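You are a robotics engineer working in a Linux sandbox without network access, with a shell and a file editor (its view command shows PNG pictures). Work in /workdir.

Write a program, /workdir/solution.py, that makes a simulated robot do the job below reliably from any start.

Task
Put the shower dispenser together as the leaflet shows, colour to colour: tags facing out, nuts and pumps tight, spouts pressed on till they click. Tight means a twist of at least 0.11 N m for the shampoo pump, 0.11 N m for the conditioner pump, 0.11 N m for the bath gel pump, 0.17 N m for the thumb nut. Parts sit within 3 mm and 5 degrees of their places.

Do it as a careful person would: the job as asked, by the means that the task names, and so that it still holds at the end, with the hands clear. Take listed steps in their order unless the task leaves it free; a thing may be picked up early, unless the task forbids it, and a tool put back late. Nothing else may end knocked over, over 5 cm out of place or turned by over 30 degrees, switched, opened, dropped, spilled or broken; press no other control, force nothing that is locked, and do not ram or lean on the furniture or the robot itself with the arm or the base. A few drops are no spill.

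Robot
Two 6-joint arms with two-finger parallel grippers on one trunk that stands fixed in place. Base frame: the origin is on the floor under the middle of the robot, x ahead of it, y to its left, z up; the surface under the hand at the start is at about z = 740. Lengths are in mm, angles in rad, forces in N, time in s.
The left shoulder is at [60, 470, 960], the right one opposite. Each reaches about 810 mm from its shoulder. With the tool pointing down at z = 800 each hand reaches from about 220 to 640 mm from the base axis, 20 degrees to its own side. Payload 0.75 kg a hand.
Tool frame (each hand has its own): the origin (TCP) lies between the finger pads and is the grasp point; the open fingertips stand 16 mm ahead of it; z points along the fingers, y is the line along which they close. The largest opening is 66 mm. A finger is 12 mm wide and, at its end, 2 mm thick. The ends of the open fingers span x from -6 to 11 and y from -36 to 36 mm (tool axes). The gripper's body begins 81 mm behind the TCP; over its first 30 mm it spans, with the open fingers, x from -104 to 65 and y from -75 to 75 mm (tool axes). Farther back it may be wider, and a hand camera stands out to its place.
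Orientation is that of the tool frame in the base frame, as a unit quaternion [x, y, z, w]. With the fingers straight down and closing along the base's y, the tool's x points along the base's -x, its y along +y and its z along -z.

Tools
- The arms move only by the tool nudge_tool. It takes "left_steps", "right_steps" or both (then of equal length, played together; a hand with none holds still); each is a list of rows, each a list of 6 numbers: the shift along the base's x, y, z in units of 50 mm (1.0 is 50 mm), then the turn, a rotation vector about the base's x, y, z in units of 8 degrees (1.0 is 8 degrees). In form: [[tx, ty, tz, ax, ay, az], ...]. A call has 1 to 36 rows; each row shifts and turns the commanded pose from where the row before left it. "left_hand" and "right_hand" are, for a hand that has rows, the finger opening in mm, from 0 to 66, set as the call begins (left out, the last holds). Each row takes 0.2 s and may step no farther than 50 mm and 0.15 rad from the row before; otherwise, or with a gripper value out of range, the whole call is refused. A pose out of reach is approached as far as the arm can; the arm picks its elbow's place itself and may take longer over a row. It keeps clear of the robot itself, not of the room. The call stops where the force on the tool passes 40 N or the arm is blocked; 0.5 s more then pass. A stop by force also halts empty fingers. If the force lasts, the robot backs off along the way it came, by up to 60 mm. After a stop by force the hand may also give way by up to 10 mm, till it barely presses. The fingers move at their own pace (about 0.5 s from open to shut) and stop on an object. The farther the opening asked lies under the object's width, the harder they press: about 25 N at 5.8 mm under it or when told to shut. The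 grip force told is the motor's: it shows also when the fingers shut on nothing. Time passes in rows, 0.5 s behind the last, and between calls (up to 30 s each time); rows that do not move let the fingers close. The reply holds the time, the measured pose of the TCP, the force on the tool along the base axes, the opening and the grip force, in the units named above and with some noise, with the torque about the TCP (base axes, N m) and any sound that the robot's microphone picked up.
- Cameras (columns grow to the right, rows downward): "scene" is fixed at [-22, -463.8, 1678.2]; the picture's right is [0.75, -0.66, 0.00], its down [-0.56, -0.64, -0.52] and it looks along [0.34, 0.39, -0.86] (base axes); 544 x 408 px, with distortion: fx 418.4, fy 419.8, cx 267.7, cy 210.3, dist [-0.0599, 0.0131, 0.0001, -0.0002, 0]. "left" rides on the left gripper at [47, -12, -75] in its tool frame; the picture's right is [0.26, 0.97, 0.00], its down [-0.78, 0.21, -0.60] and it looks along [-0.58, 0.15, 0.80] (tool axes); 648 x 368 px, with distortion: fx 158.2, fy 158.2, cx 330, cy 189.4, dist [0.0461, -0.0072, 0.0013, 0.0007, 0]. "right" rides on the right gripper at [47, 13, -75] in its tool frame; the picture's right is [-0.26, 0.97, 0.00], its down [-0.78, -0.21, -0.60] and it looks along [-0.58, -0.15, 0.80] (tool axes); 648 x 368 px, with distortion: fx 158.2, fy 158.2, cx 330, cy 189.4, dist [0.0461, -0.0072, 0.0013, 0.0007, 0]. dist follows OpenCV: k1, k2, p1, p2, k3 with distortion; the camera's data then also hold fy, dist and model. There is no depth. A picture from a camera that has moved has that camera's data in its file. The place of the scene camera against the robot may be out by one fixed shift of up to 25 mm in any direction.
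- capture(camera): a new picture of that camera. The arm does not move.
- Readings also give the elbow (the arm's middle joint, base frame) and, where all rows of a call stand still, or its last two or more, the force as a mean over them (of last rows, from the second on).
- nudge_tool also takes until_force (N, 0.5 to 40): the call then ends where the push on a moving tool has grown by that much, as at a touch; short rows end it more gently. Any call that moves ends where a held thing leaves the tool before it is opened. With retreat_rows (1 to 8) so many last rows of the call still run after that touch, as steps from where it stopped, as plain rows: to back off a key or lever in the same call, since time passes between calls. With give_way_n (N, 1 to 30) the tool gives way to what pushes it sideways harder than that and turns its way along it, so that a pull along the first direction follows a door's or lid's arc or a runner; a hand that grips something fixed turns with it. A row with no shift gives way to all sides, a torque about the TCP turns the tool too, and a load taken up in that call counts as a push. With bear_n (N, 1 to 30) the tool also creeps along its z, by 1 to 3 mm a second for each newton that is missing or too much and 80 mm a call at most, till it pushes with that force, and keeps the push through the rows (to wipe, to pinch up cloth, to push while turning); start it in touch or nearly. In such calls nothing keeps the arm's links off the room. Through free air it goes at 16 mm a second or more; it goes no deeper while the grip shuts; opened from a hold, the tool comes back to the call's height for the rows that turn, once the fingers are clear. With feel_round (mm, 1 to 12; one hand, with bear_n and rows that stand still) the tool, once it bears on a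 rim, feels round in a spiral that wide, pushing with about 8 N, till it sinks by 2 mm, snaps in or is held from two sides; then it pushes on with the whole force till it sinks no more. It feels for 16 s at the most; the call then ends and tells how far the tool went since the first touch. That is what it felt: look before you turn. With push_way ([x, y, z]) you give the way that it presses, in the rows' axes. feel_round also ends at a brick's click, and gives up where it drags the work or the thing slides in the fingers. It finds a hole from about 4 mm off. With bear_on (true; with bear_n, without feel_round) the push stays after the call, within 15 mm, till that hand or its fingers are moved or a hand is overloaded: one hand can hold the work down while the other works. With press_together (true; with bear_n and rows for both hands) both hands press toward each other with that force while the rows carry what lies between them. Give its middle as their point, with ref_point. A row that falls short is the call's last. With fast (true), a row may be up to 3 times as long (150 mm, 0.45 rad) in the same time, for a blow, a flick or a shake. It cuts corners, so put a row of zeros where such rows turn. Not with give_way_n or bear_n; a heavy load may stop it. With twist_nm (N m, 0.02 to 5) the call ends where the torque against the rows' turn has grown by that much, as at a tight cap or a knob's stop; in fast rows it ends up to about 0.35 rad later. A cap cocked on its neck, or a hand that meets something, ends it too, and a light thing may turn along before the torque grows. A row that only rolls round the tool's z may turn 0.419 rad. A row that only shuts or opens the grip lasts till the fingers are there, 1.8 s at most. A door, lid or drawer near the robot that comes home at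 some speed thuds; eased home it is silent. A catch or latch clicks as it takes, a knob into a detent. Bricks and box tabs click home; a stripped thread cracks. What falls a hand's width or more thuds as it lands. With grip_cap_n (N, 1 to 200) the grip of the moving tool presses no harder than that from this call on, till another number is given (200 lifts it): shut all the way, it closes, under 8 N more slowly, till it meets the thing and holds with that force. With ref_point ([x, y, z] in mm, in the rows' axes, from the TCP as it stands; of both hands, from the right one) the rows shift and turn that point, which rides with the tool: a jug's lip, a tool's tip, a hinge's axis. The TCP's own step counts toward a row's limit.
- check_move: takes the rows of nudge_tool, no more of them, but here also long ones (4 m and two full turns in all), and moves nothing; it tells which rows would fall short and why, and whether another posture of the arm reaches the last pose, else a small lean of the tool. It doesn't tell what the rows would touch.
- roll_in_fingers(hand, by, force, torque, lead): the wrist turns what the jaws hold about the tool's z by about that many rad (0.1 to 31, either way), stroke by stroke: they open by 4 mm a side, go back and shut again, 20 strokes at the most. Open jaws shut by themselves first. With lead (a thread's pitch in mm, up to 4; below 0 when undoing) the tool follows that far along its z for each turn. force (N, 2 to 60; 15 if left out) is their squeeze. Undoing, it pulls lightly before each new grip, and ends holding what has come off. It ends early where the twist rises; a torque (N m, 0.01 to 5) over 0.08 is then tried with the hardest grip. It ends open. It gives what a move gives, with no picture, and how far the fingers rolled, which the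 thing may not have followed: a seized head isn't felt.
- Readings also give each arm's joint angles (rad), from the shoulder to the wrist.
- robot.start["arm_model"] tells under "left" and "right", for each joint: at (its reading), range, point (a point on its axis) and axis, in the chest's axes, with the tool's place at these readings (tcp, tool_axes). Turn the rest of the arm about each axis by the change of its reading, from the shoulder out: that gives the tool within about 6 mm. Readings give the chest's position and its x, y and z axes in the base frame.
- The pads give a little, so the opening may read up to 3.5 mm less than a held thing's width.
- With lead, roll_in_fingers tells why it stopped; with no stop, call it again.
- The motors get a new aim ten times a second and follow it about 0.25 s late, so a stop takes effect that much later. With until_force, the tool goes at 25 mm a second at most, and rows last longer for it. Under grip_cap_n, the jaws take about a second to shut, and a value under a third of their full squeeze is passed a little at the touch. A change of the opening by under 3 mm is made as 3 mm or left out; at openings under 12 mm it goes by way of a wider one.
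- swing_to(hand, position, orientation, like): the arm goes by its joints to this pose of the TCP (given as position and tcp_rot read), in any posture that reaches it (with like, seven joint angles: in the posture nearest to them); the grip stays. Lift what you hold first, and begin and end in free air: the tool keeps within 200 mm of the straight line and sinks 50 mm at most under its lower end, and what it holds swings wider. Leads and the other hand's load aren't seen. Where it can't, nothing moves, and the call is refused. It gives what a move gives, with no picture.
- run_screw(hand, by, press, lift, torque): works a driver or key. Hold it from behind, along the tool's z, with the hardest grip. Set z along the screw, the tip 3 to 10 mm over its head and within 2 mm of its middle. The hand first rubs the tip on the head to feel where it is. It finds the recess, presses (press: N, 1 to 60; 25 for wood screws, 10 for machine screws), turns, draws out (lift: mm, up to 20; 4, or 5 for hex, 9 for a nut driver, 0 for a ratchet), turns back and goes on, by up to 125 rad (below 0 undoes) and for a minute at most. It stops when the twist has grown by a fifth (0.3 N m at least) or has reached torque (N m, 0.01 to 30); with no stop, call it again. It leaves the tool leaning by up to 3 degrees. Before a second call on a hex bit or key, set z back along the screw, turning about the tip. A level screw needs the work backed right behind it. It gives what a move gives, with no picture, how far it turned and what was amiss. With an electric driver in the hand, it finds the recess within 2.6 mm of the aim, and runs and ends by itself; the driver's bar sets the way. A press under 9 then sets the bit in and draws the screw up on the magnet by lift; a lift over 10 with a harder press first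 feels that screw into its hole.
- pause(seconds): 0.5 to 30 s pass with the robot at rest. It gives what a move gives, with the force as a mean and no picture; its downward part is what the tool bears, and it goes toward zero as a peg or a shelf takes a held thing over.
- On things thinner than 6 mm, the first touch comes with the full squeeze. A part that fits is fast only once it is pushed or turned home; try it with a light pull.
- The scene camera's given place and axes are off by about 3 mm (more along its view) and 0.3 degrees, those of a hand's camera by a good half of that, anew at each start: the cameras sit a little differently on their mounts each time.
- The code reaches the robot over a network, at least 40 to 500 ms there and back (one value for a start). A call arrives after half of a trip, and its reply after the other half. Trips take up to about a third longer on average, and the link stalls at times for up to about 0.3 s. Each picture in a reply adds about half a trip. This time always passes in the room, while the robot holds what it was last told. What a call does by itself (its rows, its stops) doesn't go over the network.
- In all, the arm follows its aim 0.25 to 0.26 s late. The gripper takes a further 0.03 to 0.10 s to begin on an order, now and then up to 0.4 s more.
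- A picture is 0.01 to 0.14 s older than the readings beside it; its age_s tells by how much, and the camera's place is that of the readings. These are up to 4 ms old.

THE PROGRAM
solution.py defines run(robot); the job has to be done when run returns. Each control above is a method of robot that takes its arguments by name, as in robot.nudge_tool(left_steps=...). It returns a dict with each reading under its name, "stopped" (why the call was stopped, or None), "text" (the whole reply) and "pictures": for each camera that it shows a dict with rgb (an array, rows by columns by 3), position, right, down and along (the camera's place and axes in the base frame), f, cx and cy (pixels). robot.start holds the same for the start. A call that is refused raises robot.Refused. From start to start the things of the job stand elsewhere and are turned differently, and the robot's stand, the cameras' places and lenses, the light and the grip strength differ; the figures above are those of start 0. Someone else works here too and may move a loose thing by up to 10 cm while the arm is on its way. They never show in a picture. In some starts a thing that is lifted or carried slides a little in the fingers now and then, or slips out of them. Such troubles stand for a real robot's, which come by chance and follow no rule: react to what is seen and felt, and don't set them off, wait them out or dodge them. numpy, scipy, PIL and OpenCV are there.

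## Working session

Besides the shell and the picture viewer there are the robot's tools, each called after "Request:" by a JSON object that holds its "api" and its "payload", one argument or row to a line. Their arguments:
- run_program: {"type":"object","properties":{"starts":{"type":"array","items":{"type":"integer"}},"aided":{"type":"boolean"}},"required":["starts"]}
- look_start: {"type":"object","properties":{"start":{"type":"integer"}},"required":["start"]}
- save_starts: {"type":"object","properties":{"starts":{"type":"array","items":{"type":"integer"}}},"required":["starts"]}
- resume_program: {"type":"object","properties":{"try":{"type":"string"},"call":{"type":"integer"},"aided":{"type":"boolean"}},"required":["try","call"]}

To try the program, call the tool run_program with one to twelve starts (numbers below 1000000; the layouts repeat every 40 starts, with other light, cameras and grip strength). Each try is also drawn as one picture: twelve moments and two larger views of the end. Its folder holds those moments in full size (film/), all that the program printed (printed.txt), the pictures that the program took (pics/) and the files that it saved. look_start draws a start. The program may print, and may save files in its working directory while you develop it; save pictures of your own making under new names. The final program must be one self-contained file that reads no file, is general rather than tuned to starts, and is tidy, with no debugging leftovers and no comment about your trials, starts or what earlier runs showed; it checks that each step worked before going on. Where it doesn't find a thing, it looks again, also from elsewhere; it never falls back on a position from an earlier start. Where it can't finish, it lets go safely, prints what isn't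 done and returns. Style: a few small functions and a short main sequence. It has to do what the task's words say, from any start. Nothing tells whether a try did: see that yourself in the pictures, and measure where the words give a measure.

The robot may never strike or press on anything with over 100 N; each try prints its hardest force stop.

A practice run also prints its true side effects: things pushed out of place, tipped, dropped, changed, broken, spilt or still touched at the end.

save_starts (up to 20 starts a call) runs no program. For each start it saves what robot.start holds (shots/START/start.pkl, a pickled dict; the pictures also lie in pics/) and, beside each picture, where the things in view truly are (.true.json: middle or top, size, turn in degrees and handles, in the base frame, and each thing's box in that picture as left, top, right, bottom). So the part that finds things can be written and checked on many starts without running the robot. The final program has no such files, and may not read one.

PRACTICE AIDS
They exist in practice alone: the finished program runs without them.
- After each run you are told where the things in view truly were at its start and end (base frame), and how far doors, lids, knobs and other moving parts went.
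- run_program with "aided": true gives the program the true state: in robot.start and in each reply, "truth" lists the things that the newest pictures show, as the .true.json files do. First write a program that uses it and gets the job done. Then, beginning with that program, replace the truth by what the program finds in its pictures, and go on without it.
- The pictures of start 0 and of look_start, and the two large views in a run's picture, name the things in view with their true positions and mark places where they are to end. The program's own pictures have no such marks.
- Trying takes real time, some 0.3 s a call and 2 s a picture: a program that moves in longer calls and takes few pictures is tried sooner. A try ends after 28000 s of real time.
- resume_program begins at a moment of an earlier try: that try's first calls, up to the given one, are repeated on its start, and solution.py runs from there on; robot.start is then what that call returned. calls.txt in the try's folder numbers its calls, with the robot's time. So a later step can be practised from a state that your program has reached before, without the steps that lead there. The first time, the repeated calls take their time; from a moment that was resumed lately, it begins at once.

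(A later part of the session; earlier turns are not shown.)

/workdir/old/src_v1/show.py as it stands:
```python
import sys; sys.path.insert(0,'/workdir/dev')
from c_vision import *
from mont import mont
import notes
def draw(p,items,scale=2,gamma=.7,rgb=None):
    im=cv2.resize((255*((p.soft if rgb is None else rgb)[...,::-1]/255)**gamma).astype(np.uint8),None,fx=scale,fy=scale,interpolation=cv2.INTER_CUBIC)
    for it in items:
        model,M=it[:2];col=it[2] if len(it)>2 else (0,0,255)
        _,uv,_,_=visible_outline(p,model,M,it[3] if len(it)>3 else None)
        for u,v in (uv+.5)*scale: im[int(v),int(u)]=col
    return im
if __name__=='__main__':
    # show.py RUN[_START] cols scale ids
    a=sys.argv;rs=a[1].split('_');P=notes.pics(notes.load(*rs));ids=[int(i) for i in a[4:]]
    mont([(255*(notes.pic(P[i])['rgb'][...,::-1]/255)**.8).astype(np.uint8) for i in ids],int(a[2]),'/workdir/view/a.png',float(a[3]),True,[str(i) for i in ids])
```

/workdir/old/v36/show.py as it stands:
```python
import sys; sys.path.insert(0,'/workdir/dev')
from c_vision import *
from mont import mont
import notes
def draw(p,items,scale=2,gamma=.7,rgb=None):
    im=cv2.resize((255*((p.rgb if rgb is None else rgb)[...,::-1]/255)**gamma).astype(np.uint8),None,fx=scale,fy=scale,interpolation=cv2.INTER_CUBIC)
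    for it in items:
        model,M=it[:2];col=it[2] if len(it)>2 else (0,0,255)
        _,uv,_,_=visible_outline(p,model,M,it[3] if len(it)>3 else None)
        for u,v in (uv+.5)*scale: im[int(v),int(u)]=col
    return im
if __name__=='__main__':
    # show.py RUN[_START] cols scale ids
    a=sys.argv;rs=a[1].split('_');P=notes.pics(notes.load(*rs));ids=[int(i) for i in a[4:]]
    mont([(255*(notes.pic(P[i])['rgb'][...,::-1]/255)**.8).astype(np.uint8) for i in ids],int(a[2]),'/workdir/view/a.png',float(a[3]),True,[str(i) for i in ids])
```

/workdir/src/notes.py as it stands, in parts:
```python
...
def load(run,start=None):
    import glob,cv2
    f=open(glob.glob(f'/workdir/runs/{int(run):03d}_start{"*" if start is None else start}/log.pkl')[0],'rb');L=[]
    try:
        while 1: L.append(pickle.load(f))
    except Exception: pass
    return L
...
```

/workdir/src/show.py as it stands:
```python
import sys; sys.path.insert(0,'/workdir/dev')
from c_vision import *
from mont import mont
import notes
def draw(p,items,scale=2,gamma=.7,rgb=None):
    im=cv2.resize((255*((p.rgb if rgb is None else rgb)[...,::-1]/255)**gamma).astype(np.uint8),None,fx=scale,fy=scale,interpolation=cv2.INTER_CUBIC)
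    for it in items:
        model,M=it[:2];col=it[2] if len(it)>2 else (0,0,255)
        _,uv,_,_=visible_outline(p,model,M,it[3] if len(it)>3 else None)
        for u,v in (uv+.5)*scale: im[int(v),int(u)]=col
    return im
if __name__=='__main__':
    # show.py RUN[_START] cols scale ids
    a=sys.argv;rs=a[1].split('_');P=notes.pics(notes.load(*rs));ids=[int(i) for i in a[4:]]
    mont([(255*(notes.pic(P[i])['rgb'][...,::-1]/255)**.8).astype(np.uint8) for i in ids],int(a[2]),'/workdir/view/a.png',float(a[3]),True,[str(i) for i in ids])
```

```bash
cat /tmp/replay.txt; cd /workdir/runs; grep -v settle 037*/notes.txt | cut -c1-330 | sed -n 8,40p
```

```text
40 34
Stopped: no hand can move the bath gel pump. Not done: bath gel pump, shampoo spout, conditioner spout, bath gel spout
42 31
Stopped: the bath gel refill does not go in. Not done: shampoo refill, conditioner refill, bath gel refill, lock plate, thumb nut, thumb nut, shampoo pump, conditioner pump, bath gel pump, shampoo spout, conditioner spout, bath gel spout
46 12
Stopped: no hand can move the shampoo pump. Not done: shampoo pump, conditioner pump, bath gel pump, shampoo spout, conditioner spout, bath gel spout
48 21
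Stopped: no hand can move the conditioner tag. Not done: shampoo tag, conditioner tag, shampoo refill, conditioner refill, bath gel refill, lock plate, thumb nut, thumb nut, shampoo pump, conditioner pump, bath gel pump, shampoo spout, conditioner spout, bath gel spout
84 4
Stopped: the conditioner pump does not go in. Not done: shampoo pump, conditioner pump, bath gel pump, shampoo spout, conditioner spout, bath gel spout
90 ended Trouble('the right arm finds no clear way back')
90 25
[463 t944 p2] hover TRUE [ 0.6  1.8 -1.3] yaw 91 tilt 1
[467 t950 p2] ledge 116.00 1.50 [ -0.52  -0.61 106.12   0.27  -0.07  -0.36]
[467 t950 p2] C [ 4.88 -3.19  0.15 -3.19  3.53 -0.07  0.15 -0.07  1.91]
[472 t958 p2] start 1 0 [ 0.68 -0.11 14.99] <[ -0.   8. 114.] t0>
[473 t960 p2] touch [1.29 0.58 9.8 ] <[ -2.   8. 109.] t1>
[474 t961 p2] 3.50 0.35 2 [3.5 0. ] [1.68 1.19 9.7 ] <[ -2.   9. 109.] t1>
[475 t962 p2] 3.50 0.35 2 [2.47 2.47] [1.18 3.38 9.89] <[ -4.   7. 109.] t0>
[476 t963 p2] 3.50 0.35 2 [0.  3.5] [0.68 3.18 9.98] <[ -4.   6. 109.] t0>
[477 t964 p2] 3.50 0.35 2 [-2.47  2.47] [-1.61  2.38  9.99] <[ -2.   5. 109.] t1>
[478 t965 p2] 3.50 0.35 2 [-3.5  0. ] [-2.21  1.19  9.81] <[ -1.   5. 109.] t1>
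[479 t966 p2] 3.50 0.35 2 [-2.47 -2.47] [-0.2  -1.9   9.63] <[  1.   8. 109.] t1>
[480 t967 p2] 3.50 0.35 2 [-0.  -3.5] [ 1.4  -1.9   9.83] <[  1.   9. 109.] t1>
[481 t968 p2] 3.50 0.35 2 [ 2.47 -2.47] [ 2.69 -1.   10.32] <[ -1.  10. 110.] t1>
[482 t969 p2] 3.50 0.35 2 [ 3.5 -0. ] [2.89 1.48 9.79] <[ -3.  10. 109.] t0>
[486 t974 p2] start 0 0 [ 0.09  0.19 13.19] <[ -1.   7. 112.] t0>
[487 t976 p2] touch [1.29 0.7  9.52] <[ -1.   9. 109.] t1>
[488 t990 p2] felt ['chest axes: [[1.0, 0.0, 0.0], [0.0, 1.0, 0.0], [0.0, 0.0, 1.0]]', 'stopped in row 2 (right hand): it sank and bears again, or is held from two sides; the commanded pose is now the measured one'] stopped in row 2 (right hand): it sank and bears again, or is held from two sides; the commanded pose is now the m
[493 t996 p2] start -2 3 [-1.73  3.69 14.88] <[ -3.   4. 114.] t0>
[494 t998 p2] touch [-1.32  3.58  9.69] <[ -3.   5. 109.] t1>
[495 t1015 p2] felt ['chest axes: [[1.0, 0.0, 0.0], [0.0, 1.0, 0.0], [0.0, 0.0, 1.0]]', 'stopped in row 2 (right hand): it sank and bears again, or is held from two sides; the commanded pose is now the measured one'] stopped in row 2 (right hand): it sank and bears again, or is held from two sides; the commanded pose is now the 
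[497 t1018 p2] start -2 -3 [-2.5  -2.9  13.52] <[  3.   6. 113.] t1>
[498 t1019 p2] touch [-1.3  -1.2   9.53] <[  0.   7. 109.] t2>
[499 t1028 p2] felt ['chest axes: [[1.0, 0.0, 0.0], [0.0, 1.0, 0.0], [0.0, 0.0, 1.0]]', 'stopped in row 2 (right hand): it sank and bears again, or is held from two sides; the commanded pose is now the measured one'] stopped in row 2 (right hand): it sank and bears again, or is held from two sides; the commanded pose is now the 
[501 t1031 p2] start -6 0 [-6.31  0.4  14.81] <[  0.   2. 114.] t2>
[502 t1033 p2] touch [-4.61 -0.1   9.03] <[ -0.   4. 109.] t2>
[503 t1050 p2] felt ['chest position: [-0.2, 0.0, 959.8]', 'chest axes: [[1.0, 0.0, 0.0001], [0.0, 1.0, 0.0002], [-0.0001, -0.0002, 1.0]]'] None [-5.38  2.81  8.54] <[ -2.   4. 109.] t3>
[503 t1050 p2] Traceback (most recent call last):
  File "solution.py", line 5, in run
    try: exp.run(notes.Logged(robot))
         ~~~~~~~^^^^^^^^^^^^^^^^^^^^^
  File "/workdir/src/exp.py", line 10, in run
    try: g_job.assemble(bench)
         ~~~~~~~~~~~~~~^^^^^^^
```

```bash
cd /workdir/runs; grep felt 037*/notes.txt | sed 's/.*measured one//' | cut -c1-100; cd ../src; python3 - <<'E'
import notes
L=notes.load(37)
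for l in L:
    if 'feel_round' in l['kw']: print([x for x in l['r']['text'].split('\n') if not x.startswith(('left','chest','time','right_j','right_e','right_g','right_t'))][:-1])
E
python3 show.py 36_42 2 1.5 84 79; python3 - <<'E'
import cv2
a=cv2.imread('/workdir/view/a.png');print(a.shape)
cv2.imwrite('/workdir/view/a.png',cv2.resize(cv2.hconcat([a[180:420,380:620],a[100:340,1350:1590]]),None,fx=3,fy=3,interpolation=cv2.INTER_CUBIC))
E
```

```text
 [-4.54 -1.3   1.76] <[  1.   3. 102.] t1>
 [-4.94 -2.96  2.1 ] <[  2.   4. 102.] t2>
 [-2.43  2.09  1.14] <[ -1.   5. 101.] t0>
[503 t1050 p2] felt ['chest position: [-0.2, 0.0, 959.8]', 'chest axes: [[1.0, 0.0, 0.0001], [0.0, 1
['right_position: [379.5, -16.9, 888.3]', 'right_wrist_force: [-1.3, -1.8, -0.4]', 'right_mean force: [0.72, -0.24, 7.87]', 'right_moment: [0.0, 0.09, 0.08]', "right joints allow a turn about the tool's z of: [4.014, -1.92]", 'the right tool went since the first touch: [-5.6, -1.7, -7.9]']
['right_position: [379.0, -18.6, 888.6]', 'right_wrist_force: [0.3, 0.7, 0.4]', 'right_mean force: [0.23, 1.11, 8.14]', 'right_moment: [0.0, 0.09, 0.03]', "right joints allow a turn about the tool's z of: [4.014, -2.094]", 'the right tool went since the first touch: [-3.6, -6.4, -7.7]']
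['right_position: [381.6, -13.5, 887.7]', 'right_wrist_force: [-1.6, -2.5, 0.8]', 'right_mean force: [-0.64, -2.19, 7.4]', 'right_moment: [0.07, 0.07, 0.13]', "right joints allow a turn about the tool's z of: [4.014, -1.92]", 'the right tool went since the first touch: [-1.3, 3.0, -8.3]']
['right_position: [378.6, -12.8, 895.1]', 'right_wrist_force: [-3.5, -13.0, 9.6]', 'right_mean force: [-0.95, 1.12, 8.39]', 'right_moment: [-0.13, -0.14, 0.04]', "right joints allow a turn about the tool's z of: [4.014, -1.92]"]
(552, 1944, 3)
```

View /workdir/view/a.png

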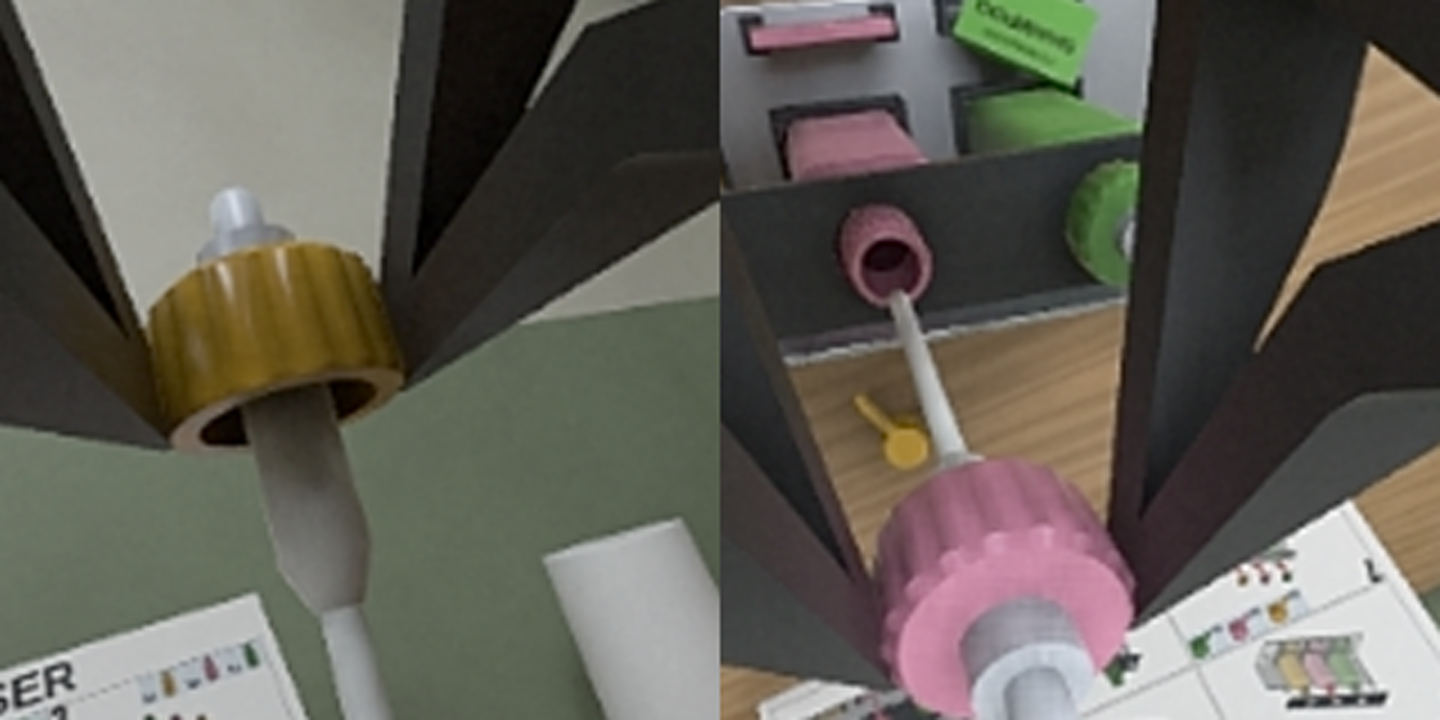

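```bash
cd /workdir; echo '{}' > src/cfg.json; ls src; wc -l src/[a-h]_*.py; cat src/a_kin.py src/b_models.py
```

```text
__pycache__
a_kin.py
b_models.py
build.py
c_vision.py
cfg.json
d_arm.py
data.py
dev_wrapper.py
e_plan.py
ed.py
exp.py
f_bench.py
final.py
g_job.py
hook1.py
notes.py
replay.py
show.py
sm.py
t_edge.py
t_k.py
t_k2.py
t_lm.py
t_plan.py
t_scan.py
t_shape.py
t_tag.py
t_top.py
tp.sh
tr.py
  139 src/a_kin.py
  263 src/b_models.py
  302 src/c_vision.py
  247 src/d_arm.py
  306 src/e_plan.py
  224 src/f_bench.py
  345 src/g_job.py
 1826 total
import numpy as np
import cv2
from collections import namedtuple
from functools import lru_cache
from heapq import heapify, heappop, heappush
from itertools import islice, product
from operator import itemgetter
from numpy.linalg import inv, norm
from scipy.spatial import ConvexHull, cKDTree
from scipy.spatial.transform import Rotation
from notes import note  # DEV

# ---------------------------------------------------------------- poses

TABLE = 740.0
DEG = np.pi / 180
UP = np.array([0.0, 0.0, 1.0])
UNITS = np.array([1, 1, 1, DEG, DEG, DEG])  # DEV


def unit(v):
    return v / (norm(v, axis=-1, keepdims=True) + 1e-12)


def shift(x=0.0, y=0.0, z=0.0):
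    m = np.eye(4)
    m[:3, 3] = x, y, z
    return m


def turn(axis, angle):
    """A turn about the x (0), y (1) or z (2) axis."""
    i, j = (axis + 1) % 3, (axis + 2) % 3
    m = np.eye(4)
    m[i, i] = m[j, j] = np.cos(angle)
    m[j, i] = np.sin(angle)
    m[i, j] = -m[j, i]
    return m


def pose_of(six):
    """The pose given by a shift and a rotation vector."""
    m = shift(*six[:3])
    m[:3, :3] = cv2.Rodrigues(np.array(six[3:], float))[0]
    return m


def six_of(pose):
    return np.r_[pose[:3, 3], Rotation.from_matrix(pose[:3, :3]).as_rotvec()]


def gap(a, b):
    """Shift and rotation vector, in base axes, that lead from pose a to pose b."""
    return np.r_[b[:3, 3] - a[:3, 3], Rotation.from_matrix(b[:3, :3] @ a[:3, :3].T).as_rotvec()]


def moved(pose, six):
    m = pose_of(six)
    m[:3, :3] = m[:3, :3] @ pose[:3, :3]
    m[:3, 3] += pose[:3, 3]
    return m


def line(start, goal, step):
    way = gap(start, goal)
    n = int(max(norm(way[:3]), norm(way[3:]) * 300) / step) + 1
    return [moved(start, way * k / n) for k in range(1, n + 1)]


def apply(pose, points):
    return np.asarray(points, float) @ pose[:3, :3].T + pose[:3, 3]


def on_table(x, y, yaw, z=0.0):
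    return shift(x, y, TABLE + z) @ turn(2, yaw)


def yaw_of(pose):
    return np.arctan2(pose[1, 0], pose[0, 0])


def tilt_of(pose):
    return np.arccos(np.clip(pose[2, 2], -1, 1))


def tool_down(yaw=0.0, lean=0.0, way=None):
    """Fingers down, the camera looking toward `yaw`, the fingers leaning out toward `way`."""
    way = yaw if way is None else way
    return turn(2, way) @ turn(1, -lean) @ turn(2, yaw - way) @ turn(1, np.pi)


# ---------------------------------------------------------------- arm kinematics

SHOULDER = {"left": np.array([60.0, 470.0, 960.0]), "right": np.array([60.0, -470.0, 960.0])}
UPPER, CRANK, FOREARM, HAND = np.hypot(59.55, 300), np.arctan2(59.55, 300), 300.0, 199.8
JOINT_LOW = np.array([-3.054, -1.815, CRANK + 0.17, -3.054, 0.17, -3.054])
JOINT_HIGH = np.array([3.054, 1.2217, 2.75, 3.054, 2.199, 3.054])
JOINT_AXIS = (2, 1, 1, 2, 1, 2)
LINK = (np.eye(4), np.eye(4), shift(59.55, 0, 300), shift(z=FOREARM), np.eye(4), np.eye(4))


def frames(side, q):
    """The frame behind each of the six joints, then that of the tool."""
    out = [shift(*SHOULDER[side])]
    for link, axis, angle in zip(LINK, JOINT_AXIS, q):
        out.append(out[-1] @ link @ turn(axis, angle))
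    return np.array(out[1:] + [out[-1] @ shift(z=HAND)])


def forward(side, q):
    return frames(side, q)[-1]


def inverse(side, tool):
    """Joint angles, elbow up, for a tool pose; None where it is too far."""
    wrist = tool[:3, 3] - tool[:3, 2] * HAND - SHOULDER[side]
    cos = (wrist @ wrist - UPPER ** 2 - FOREARM ** 2) / (2 * UPPER * FOREARM)
    if abs(cos) > 1:
        return None
    bend = np.arccos(cos)
    swing = np.arctan2(wrist[1], wrist[0])
    rise = np.arctan2(norm(wrist[:2]), wrist[2]) - np.arctan2(FOREARM * np.sin(bend), UPPER + FOREARM * cos)
    w = (turn(2, swing) @ turn(1, rise + bend)).T @ tool
    return np.array([swing, rise - CRANK, bend + CRANK, np.arctan2(w[1, 2], w[0, 2]),
                     np.arccos(np.clip(w[2, 2], -1, 1)), np.arctan2(w[2, 1], -w[2, 0])])


def jacobian(side, q):
    f = frames(side, q)
    axes = f[range(6), :3, JOINT_AXIS]
    return np.r_[np.cross(axes, f[6, :3, 3] - f[:6, :3, 3]).T, axes.T]


def weight_torque(q):
    """About what the arm's own weight puts on each joint (N m)."""
    sin, cos = np.sin([q[1] + q[2], q[3], q[4]]), np.cos([q[1] + q[2], q[3], q[4]])
    elbow = 3.75 * sin[0] + 0.9 * (sin[0] * cos[2] + cos[0] * cos[1] * sin[2])
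    return np.array([0, elbow + 6.12 * np.sin(q[1] + CRANK), elbow, -0.9 * sin[0] * sin[1] * sin[2],
                     0.9 * (cos[0] * sin[2] + sin[0] * cos[1] * cos[2]), 0])
from a_kin import *  # DEV

# ---------------------------------------------------------------- shapes of the parts


class Model:
    """A thing made of convex pieces, each given as (material, corner points)."""

    def __init__(self, pieces, step=2.0):
        self.pieces, self.corners = pieces, np.vstack([corners for _, corners in pieces])
        self.material = np.array([material for material, _ in pieces] + ["none"])
        planes, samples = [], []
        for k, (_, corners) in enumerate(pieces):
            hull = ConvexHull(corners)
            faces = hull.equations
            planes.append(np.unique(faces.round(4) + 0.0, axis=0))
            for (f, j), g in np.ndenumerate(hull.neighbors):
                if g > f and faces[f, :3] @ faces[g, :3] < 0.9995:
                    a, b = corners[np.delete(hull.simplices[f], j)]
                    n = max(1, round(norm(b - a) / step))
                    samples += [(k, *(a + (b - a) * (i + 0.5) / n), *unit(b - a), *faces[f], *faces[g]) for i in range(n)]
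        self.first = np.cumsum([0] + [len(p) for p in planes[:-1]])
        self.planes = np.vstack(planes)
        piece, self.points, self.tangent, self.face1, self.face2 = np.split(np.array(samples), [1, 4, 7, 11], 1)
        self.piece = piece[:, 0].astype(int)
        self.centre = (self.points.min(0) + self.points.max(0)) / 2
        self.radius = norm(self.points - self.centre, axis=1).max() + step

    def cast(self, eye, rays):
        """How far each ray goes before it meets the thing, and the piece that it meets (-1: none)."""
        slope = (rays @ self.planes[:, :3].T).astype(np.float32)
        slope[slope == 0] = 1e-9
        t = -(self.planes @ np.r_[eye, 1]).astype(np.float32) / slope
        enter = np.maximum.reduceat(np.where(slope < 0, t, 0), self.first, 1)
        leave = np.minimum.reduceat(np.where(slope > 0, t, np.inf), self.first, 1)
        enter[enter > leave] = np.inf
        depth = enter.min(1)
        return depth, np.where(np.isfinite(depth), enter.argmin(1), -1)

    def outline(self, eye, clear=0.012):
        """The samples where, seen from `eye`, a material ends; their outward directions; the material."""
        e = np.r_[eye, 1]
        i = np.flatnonzero((self.face1 @ e) * (self.face2 @ e) < 0)
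        reach, rays = norm(self.points[i] - eye, axis=1), unit(self.points[i] - eye)
        out = unit(np.cross(self.tangent[i], rays))
        out *= np.sign(np.sum(out * (self.face1[i, :3] + self.face2[i, :3]), 1))[:, None]
        (d0, inner), (d1, outer), (_, beyond) = (self.cast(eye, rays + out * s) for s in (-3e-4, 3e-4, clear))
        own, of = self.material[self.piece[i]], self.material
        ok = ((of[inner] == own) & ((inner == self.piece[i]) | (d0 > reach - 1)) & (of[outer] != own)
              & (of[beyond] == of[outer]) & (d1 > reach - 1.5) & (own != "unseen"))
        return i[ok], out[ok], own[ok]


def box(x0, x1, y0, y1, z0, z1):
    return np.array(list(product((x0, x1), (y0, y1), (z0, z1))), float)


def lathe(profile, x=0.0, y=0.0, sides=24):
    a = np.arange(sides) * 2 * np.pi / sides
    return np.vstack([np.c_[x + r * np.cos(a), y + r * np.sin(a), np.full(sides, z)] for r, z in profile])


def round_square(half, radius, z):
    return [((half - radius + radius * np.cos(a)) * sx, (half - radius + radius * np.sin(a)) * sy, z)
            for sx, sy, a in product((1, -1), (1, -1), np.linspace(0, np.pi / 2, 4))]


PITCH, POST, ROW, CLIP = 75.0, 128.0, 5.0, -46.3
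BAY = {"green": -PITCH, "pink": 0.0, "yellow": PITCH}


def holder_shape():
    pieces = [("steel", box(-144.6, 144.6, -55, 54.6, 7.6, 7.9)), ("steel", box(-144.6, 144.6, 51.3, 54.6, 7.9, 84.8))]
    for x, s in product(BAY.values(), (-1, 1)):
        pieces += [("black", box(x - 26.7, x + 26.7, ROW + s * 23.8, ROW + s * 26.7, 7.9, 27.7)),
                   ("black", box(x + s * 23.8, x + s * 26.7, ROW - 26.7, ROW + 26.7, 7.9, 27.7)),
                   ("black", box(x + s * 25.6, x + s * 28.9, CLIP - 5.9, CLIP + 5.9, 7.9, 22))]
        pieces += [("black", box(x + s * 20.1, x + s * 28.9, CLIP + t * 3, CLIP + t * 5.9, 7.9, 22)) for t in (-1, 1)]
    for x in (-POST, POST):
        pieces += [("bright", lathe([(6.6, 8), (6.6, 121.7)], x, ROW, 16)), ("unseen", lathe([(3, 121.7), (3, 138)], x, ROW, 8))]
    return pieces


def refill_shape(colour):
    body = round_square(21.6, 9.6, 0.5) + round_square(22.8, 9.6, 3) + round_square(22.8, 9.6, 104) + round_square(15.6, 12.6, 111.2)
    return [(colour, np.array(body)), (colour, lathe([(11.8, 111.2), (11.8, 137.2)]))]


def tag_shape(colour):
    return [(colour, np.r_[box(-25, 25, -2, 2, 1.8, 31.7), box(-23.2, 23.2, -2, 2, 0, 33.5)])]


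def plate_shape():
    return ([("slate", box(-142, 142, -21.9, 21.9, 0, 6))]
            + [("bright", lathe([(13.9, 6), (13.9, 6.1)], x)) for x in BAY.values()]
            + [("black", lathe([(3.9, 6), (3.9, 6.1)], x, sides=12)) for x in (-POST, POST)])


def nut_shape():
    return [("steel", lathe([(11.9, 10.2), (11.9, 11.5)])), ("black", lathe([(3.4, 11.6), (3.4, 11.7)], sides=12))]


def pump_shape(colour):
    """The origin is the middle of the collar's lower rim."""
    white = ([(6.7, 17.6), (6.7, 26)], [(3, 26), (3, 35.2)], [(5.2, 0), (5.2, -17.5), (2, -25.8)], [(2, -25.8), (2, -108)])
    return [(colour, lathe([(16.1, 0), (16.1, 16), (14.8, 17.6)]))] + [("white", lathe(p, sides=12)) for p in white]


def spout_shape(colour):
    root, bend, mouth = (apply(shift(0, -y, z) @ turn(0, tilt * DEG), lathe([(r, 0)], sides=8))
                         for r, y, z, tilt in ((3.3, 10, 15.8, 90), (2.8, 32.8, 15.8, 90), (2.5, 36.4, 12.2, 135)))
    return [(colour, lathe([(11.4, 0.3), (11.9, 19), (11.4, 20)])), (colour, np.r_[root, bend]), (colour, np.r_[bend, mouth])]


@lru_cache(None)
def fingers(opening):
    pieces = []
    for s in (-1, 1):
        wedge = np.r_[box(-2.2, 8.4, 0.3, 2.1, 15.2, 15.2), box(20.2, 20.2, 7.3, 29.2, -45, -45), box(-29.7, -29.7, 8.5, 26.9, -57.4, -57.4)]
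        knuckle = lathe([(10, 7.3), (10, 26.9)], 16.4, -50, 12)[:, [0, 2, 1]]
        for corners in (wedge, knuckle, box(-18.9, 18.3, 7.3, 26.9, -81, -56)):
            pieces.append(("black", (corners + [0, opening / 2, 0]) * [1, s, 1]))
    return Model(pieces, 1.0)


def spins(count):
    return [turn(2, 2 * np.pi * k / count) for k in range(count)]


PADS = shift(1.5, 0, 9)


def grips(point, width, yaws, leans, cost=0.0):
    """Ways to hold a part at a point: (cost, pose of the tool in the part's frame, width held)."""
    return [(cost, shift(*point) @ tool_down(yaw * DEG, lean * DEG) @ inv(PADS), width)
            for yaw, lean in product(yaws, range(-leans, leans + 1, 8))]


class Thing:
    """Something on the table.

    solids: upright blocks (x0, x1, y0, y1, z0, z1, r), grown sideways by r, that the hands keep off.
    grips, alike: how it can be held, and which turns leave it the same.
    askew: by how many degrees a hand may lean sideways, since the shutting fingers will tilt it.
    rests: how it can lie on the table, the usual way first; rock: how far it may be tilted from that.
    place: where it belongs, in the holder's frame; thread, pitch: how far and how fast it screws down to there.
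    ledges: the heights above its seat at which it can catch on its way in.
    """

    solids, grips, alike, rests, rock, step = (), (), spins(1), spins(1), 0.01, 1.2
    askew, ledges, thread, pitch = (), (), 0.0, 0.0

    def __init__(self, name, place=None, *colour):
        self.name, self.place, self.model = name, place, Model(self.shape(*colour), self.step)
        self.pose, self.last_seen, self.seat, self.turned, self.done = None, None, None, 0.0, False

    def whole_turn(self):
        return 2 * np.pi * self.thread / self.pitch

    def turned_like(self, pose, other):
        """Of the poses that look the same as this one, that which is nearest to the other."""
        angle, step = yaw_of(inv(pose) @ other), 2 * np.pi / len(self.alike)
        return pose @ turn(2, angle if step < 1 else step * round(angle / step))

    def top(self, pose):
        return (self.model.corners @ pose[2, :3]).max() + pose[2, 3]


class Holder(Thing):
    shape, step = staticmethod(holder_shape), 2.5
    solids = ([(-145, 145, -55, 55, 0, 8, 0), (-145, 145, 51, 55, 0, 86, 0)]
              + [(x, x, ROW, ROW, 0, z, r) for x in (-POST, POST) for z, r in ((122, 6.5), (138, 3))]
              + [(x + d - 4.5, x + d + 4.5, CLIP - 6, CLIP + 6, 0, 22, 0) for x in BAY.values() for d in (-24.5, 24.5)])
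    grips = (sum((grips((x, ROW, 18), 4, (90, 270), 48) for x in (-100, -25, 25, 100)), [])
             + sum((grips((x, -20, 18), 4, (0, 180), 48) for x in BAY.values()), [])
             + sum((grips((x, ROW, z), 13, range(0, 360, 20), 56, z / 20) for x in (-POST, POST) for z in (35, 65)), [])
             + sum((grips((x, 53, 60), 4, (0, 180), 48, 4) for x in (-120, 0, 120)), []))


class Tag(Thing):
    shape = staticmethod(tag_shape)
    solids, ledges, rock = [(-25, 25, -2.5, 2.5, 0, 34, 0)], [14.0], 0.03
    rests = [shift(z=5), shift(), shift(z=2) @ turn(0, -90 * DEG)]
    grips = grips((0, 0, 26), 5, (0, 180), 64) + grips((0, 0, 27), 50, (90, 270), 96, 1)
    flips = [np.eye(4)] + [shift(z=16.75) @ turn(axis, np.pi) @ shift(z=-16.75) for axis in range(3)]

    def turned_like(self, pose, other):
        return min((pose @ flip for flip in self.flips), key=lambda pose: norm(gap(pose, other)[3:]))


class Refill(Thing):
    shape = staticmethod(refill_shape)
    solids, alike, ledges = [(-14, 14, -14, 14, 0, 110, 9), (0, 0, 0, 0, 0, 138, 12.5)], spins(4), [20.0]
    rests = [shift(), shift(z=22.8) @ turn(1, 90 * DEG)]
    grips = grips((0, 0, 95), 46, range(0, 360, 90), 88) + grips((0, 0, 127), 24, range(0, 360, 15), 56, 2)


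class Plate(Thing):
    shape = staticmethod(plate_shape)
    solids, alike, ledges, rests = [(-142, 142, -22, 22, 0, 6, 0)], spins(2), [24.0, 16.5], [shift(z=12), shift()]
    grips = grips((0, 0, 3), 44, (0, 180), 48) + sum((grips((x, 0, 4.5), 50, (90, 270), 32, 4) for x in (-PITCH / 2, PITCH / 2)), [])


class Nut(Thing):
    shape = staticmethod(nut_shape)
    solids, alike, ledges = [(0, 0, 0, 0, 0, 12, 12.5)], spins(18), [5.0]
    thread, pitch, twists, hold = 6.0, 1.0, (0.13, 0.23), (9, 24)
    grips = grips((0, 0, 8.5), 24, range(0, 360, 20), 48)
    askew = (-12, 12)


class Pump(Thing):
    shape = staticmethod(pump_shape)
    solids = [(0, 0, 0, 0, z0, z1, r) for z0, z1, r in ((0, 17, 16.5), (-22, 26, 7), (-110, 36, 3))]
    alike, ledges, rests, rock = spins(24), [116.0, 7.5], [shift(z=16) @ turn(1, 85 * DEG)], 0.08
    thread, pitch, twists, hold = 6.0, 3.0, (0.11, 0.17), (11, 33)
    grips = (sum((grips((0, 0, 8.5), 33, {roll, -roll, 180 + roll, 180 - roll}, 136, roll / 14) for roll in (0, 10, 20, 28)), [])
             + sum((grips((0, 0, z), width, (-30, -15, 0, 15, 30, 150, 165, 180, 195, 210), 136, 5 + abs(z) / 40)
                    for z, width in ((29, 6), (-35, 4), (-55, 4), (-75, 4), (-95, 4))), []))


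class Spout(Thing):
    shape = staticmethod(spout_shape)
    solids, ledges = [(0, 0, 0, 0, 0, 20, 12.5), (-3.5, 3.5, -38, 0, 10, 19, 0)], [9.0]
    rests = [shift()] + [shift(z=11.7) @ turn(1, way * DEG) @ turn(2, way * DEG / 6) for way in (90, -90)]
    grips = grips((0, 0, 11), 24, (90, 270), 88) + grips((0, 0, 11), 24, (50, 70, 110, 130, 230, 250, 290, 310), 56, 0.7)
    askew = (-22, -11, 11, 22)


class Fixture(Thing):
    """Something that is only in the way."""

    material, step, alike = "white", 4.0, spins(2)

    def shape(self):
        return [(self.material, lathe([(r, block[4]), (r, block[5])]) if r else box(*block)) for *block, r in self.solids]


class PumpStand(Fixture):
    solids = [(-85, 85, -35, 35, 0, 4, 0), (-85, 85, -20, 20, 116, 120, 0), (-85, -81, -20, 20, 4, 116, 0), (81, 85, -20, 20, 4, 116, 0)]


class TagStand(Fixture):
    material, solids = "steel", [(-110, 110, -20, 20, 0, 5, 0), (-110, 110, -8, 8, 5, 14, 0)]


class PlateRest(Fixture):
    solids = [(x, x + 10, y0, y1, 0, z, 0) for x in (-45, 35) for y0, y1, z in ((-30, 30, 12), (-30, -24, 20), (24, 30, 20))]


class Roll(Fixture):
    solids, alike = [(0, 0, 0, 0, 0, 230, 56)], spins(24)


class Leaflet(Fixture):
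    material, alike = "steel", spins(1)
    solids = [(-211, 211, z * 0.49 - 2, 195, 0, z + 20, 0) for z in range(0, 261, 19)]

    def shape(self):
        return [(self.material, apply(turn(0, -26 * DEG), box(-210, 210, 0, 2, 0, 297)))]


HOLDER = Model(holder_shape(), 2.5)  # DEV
```

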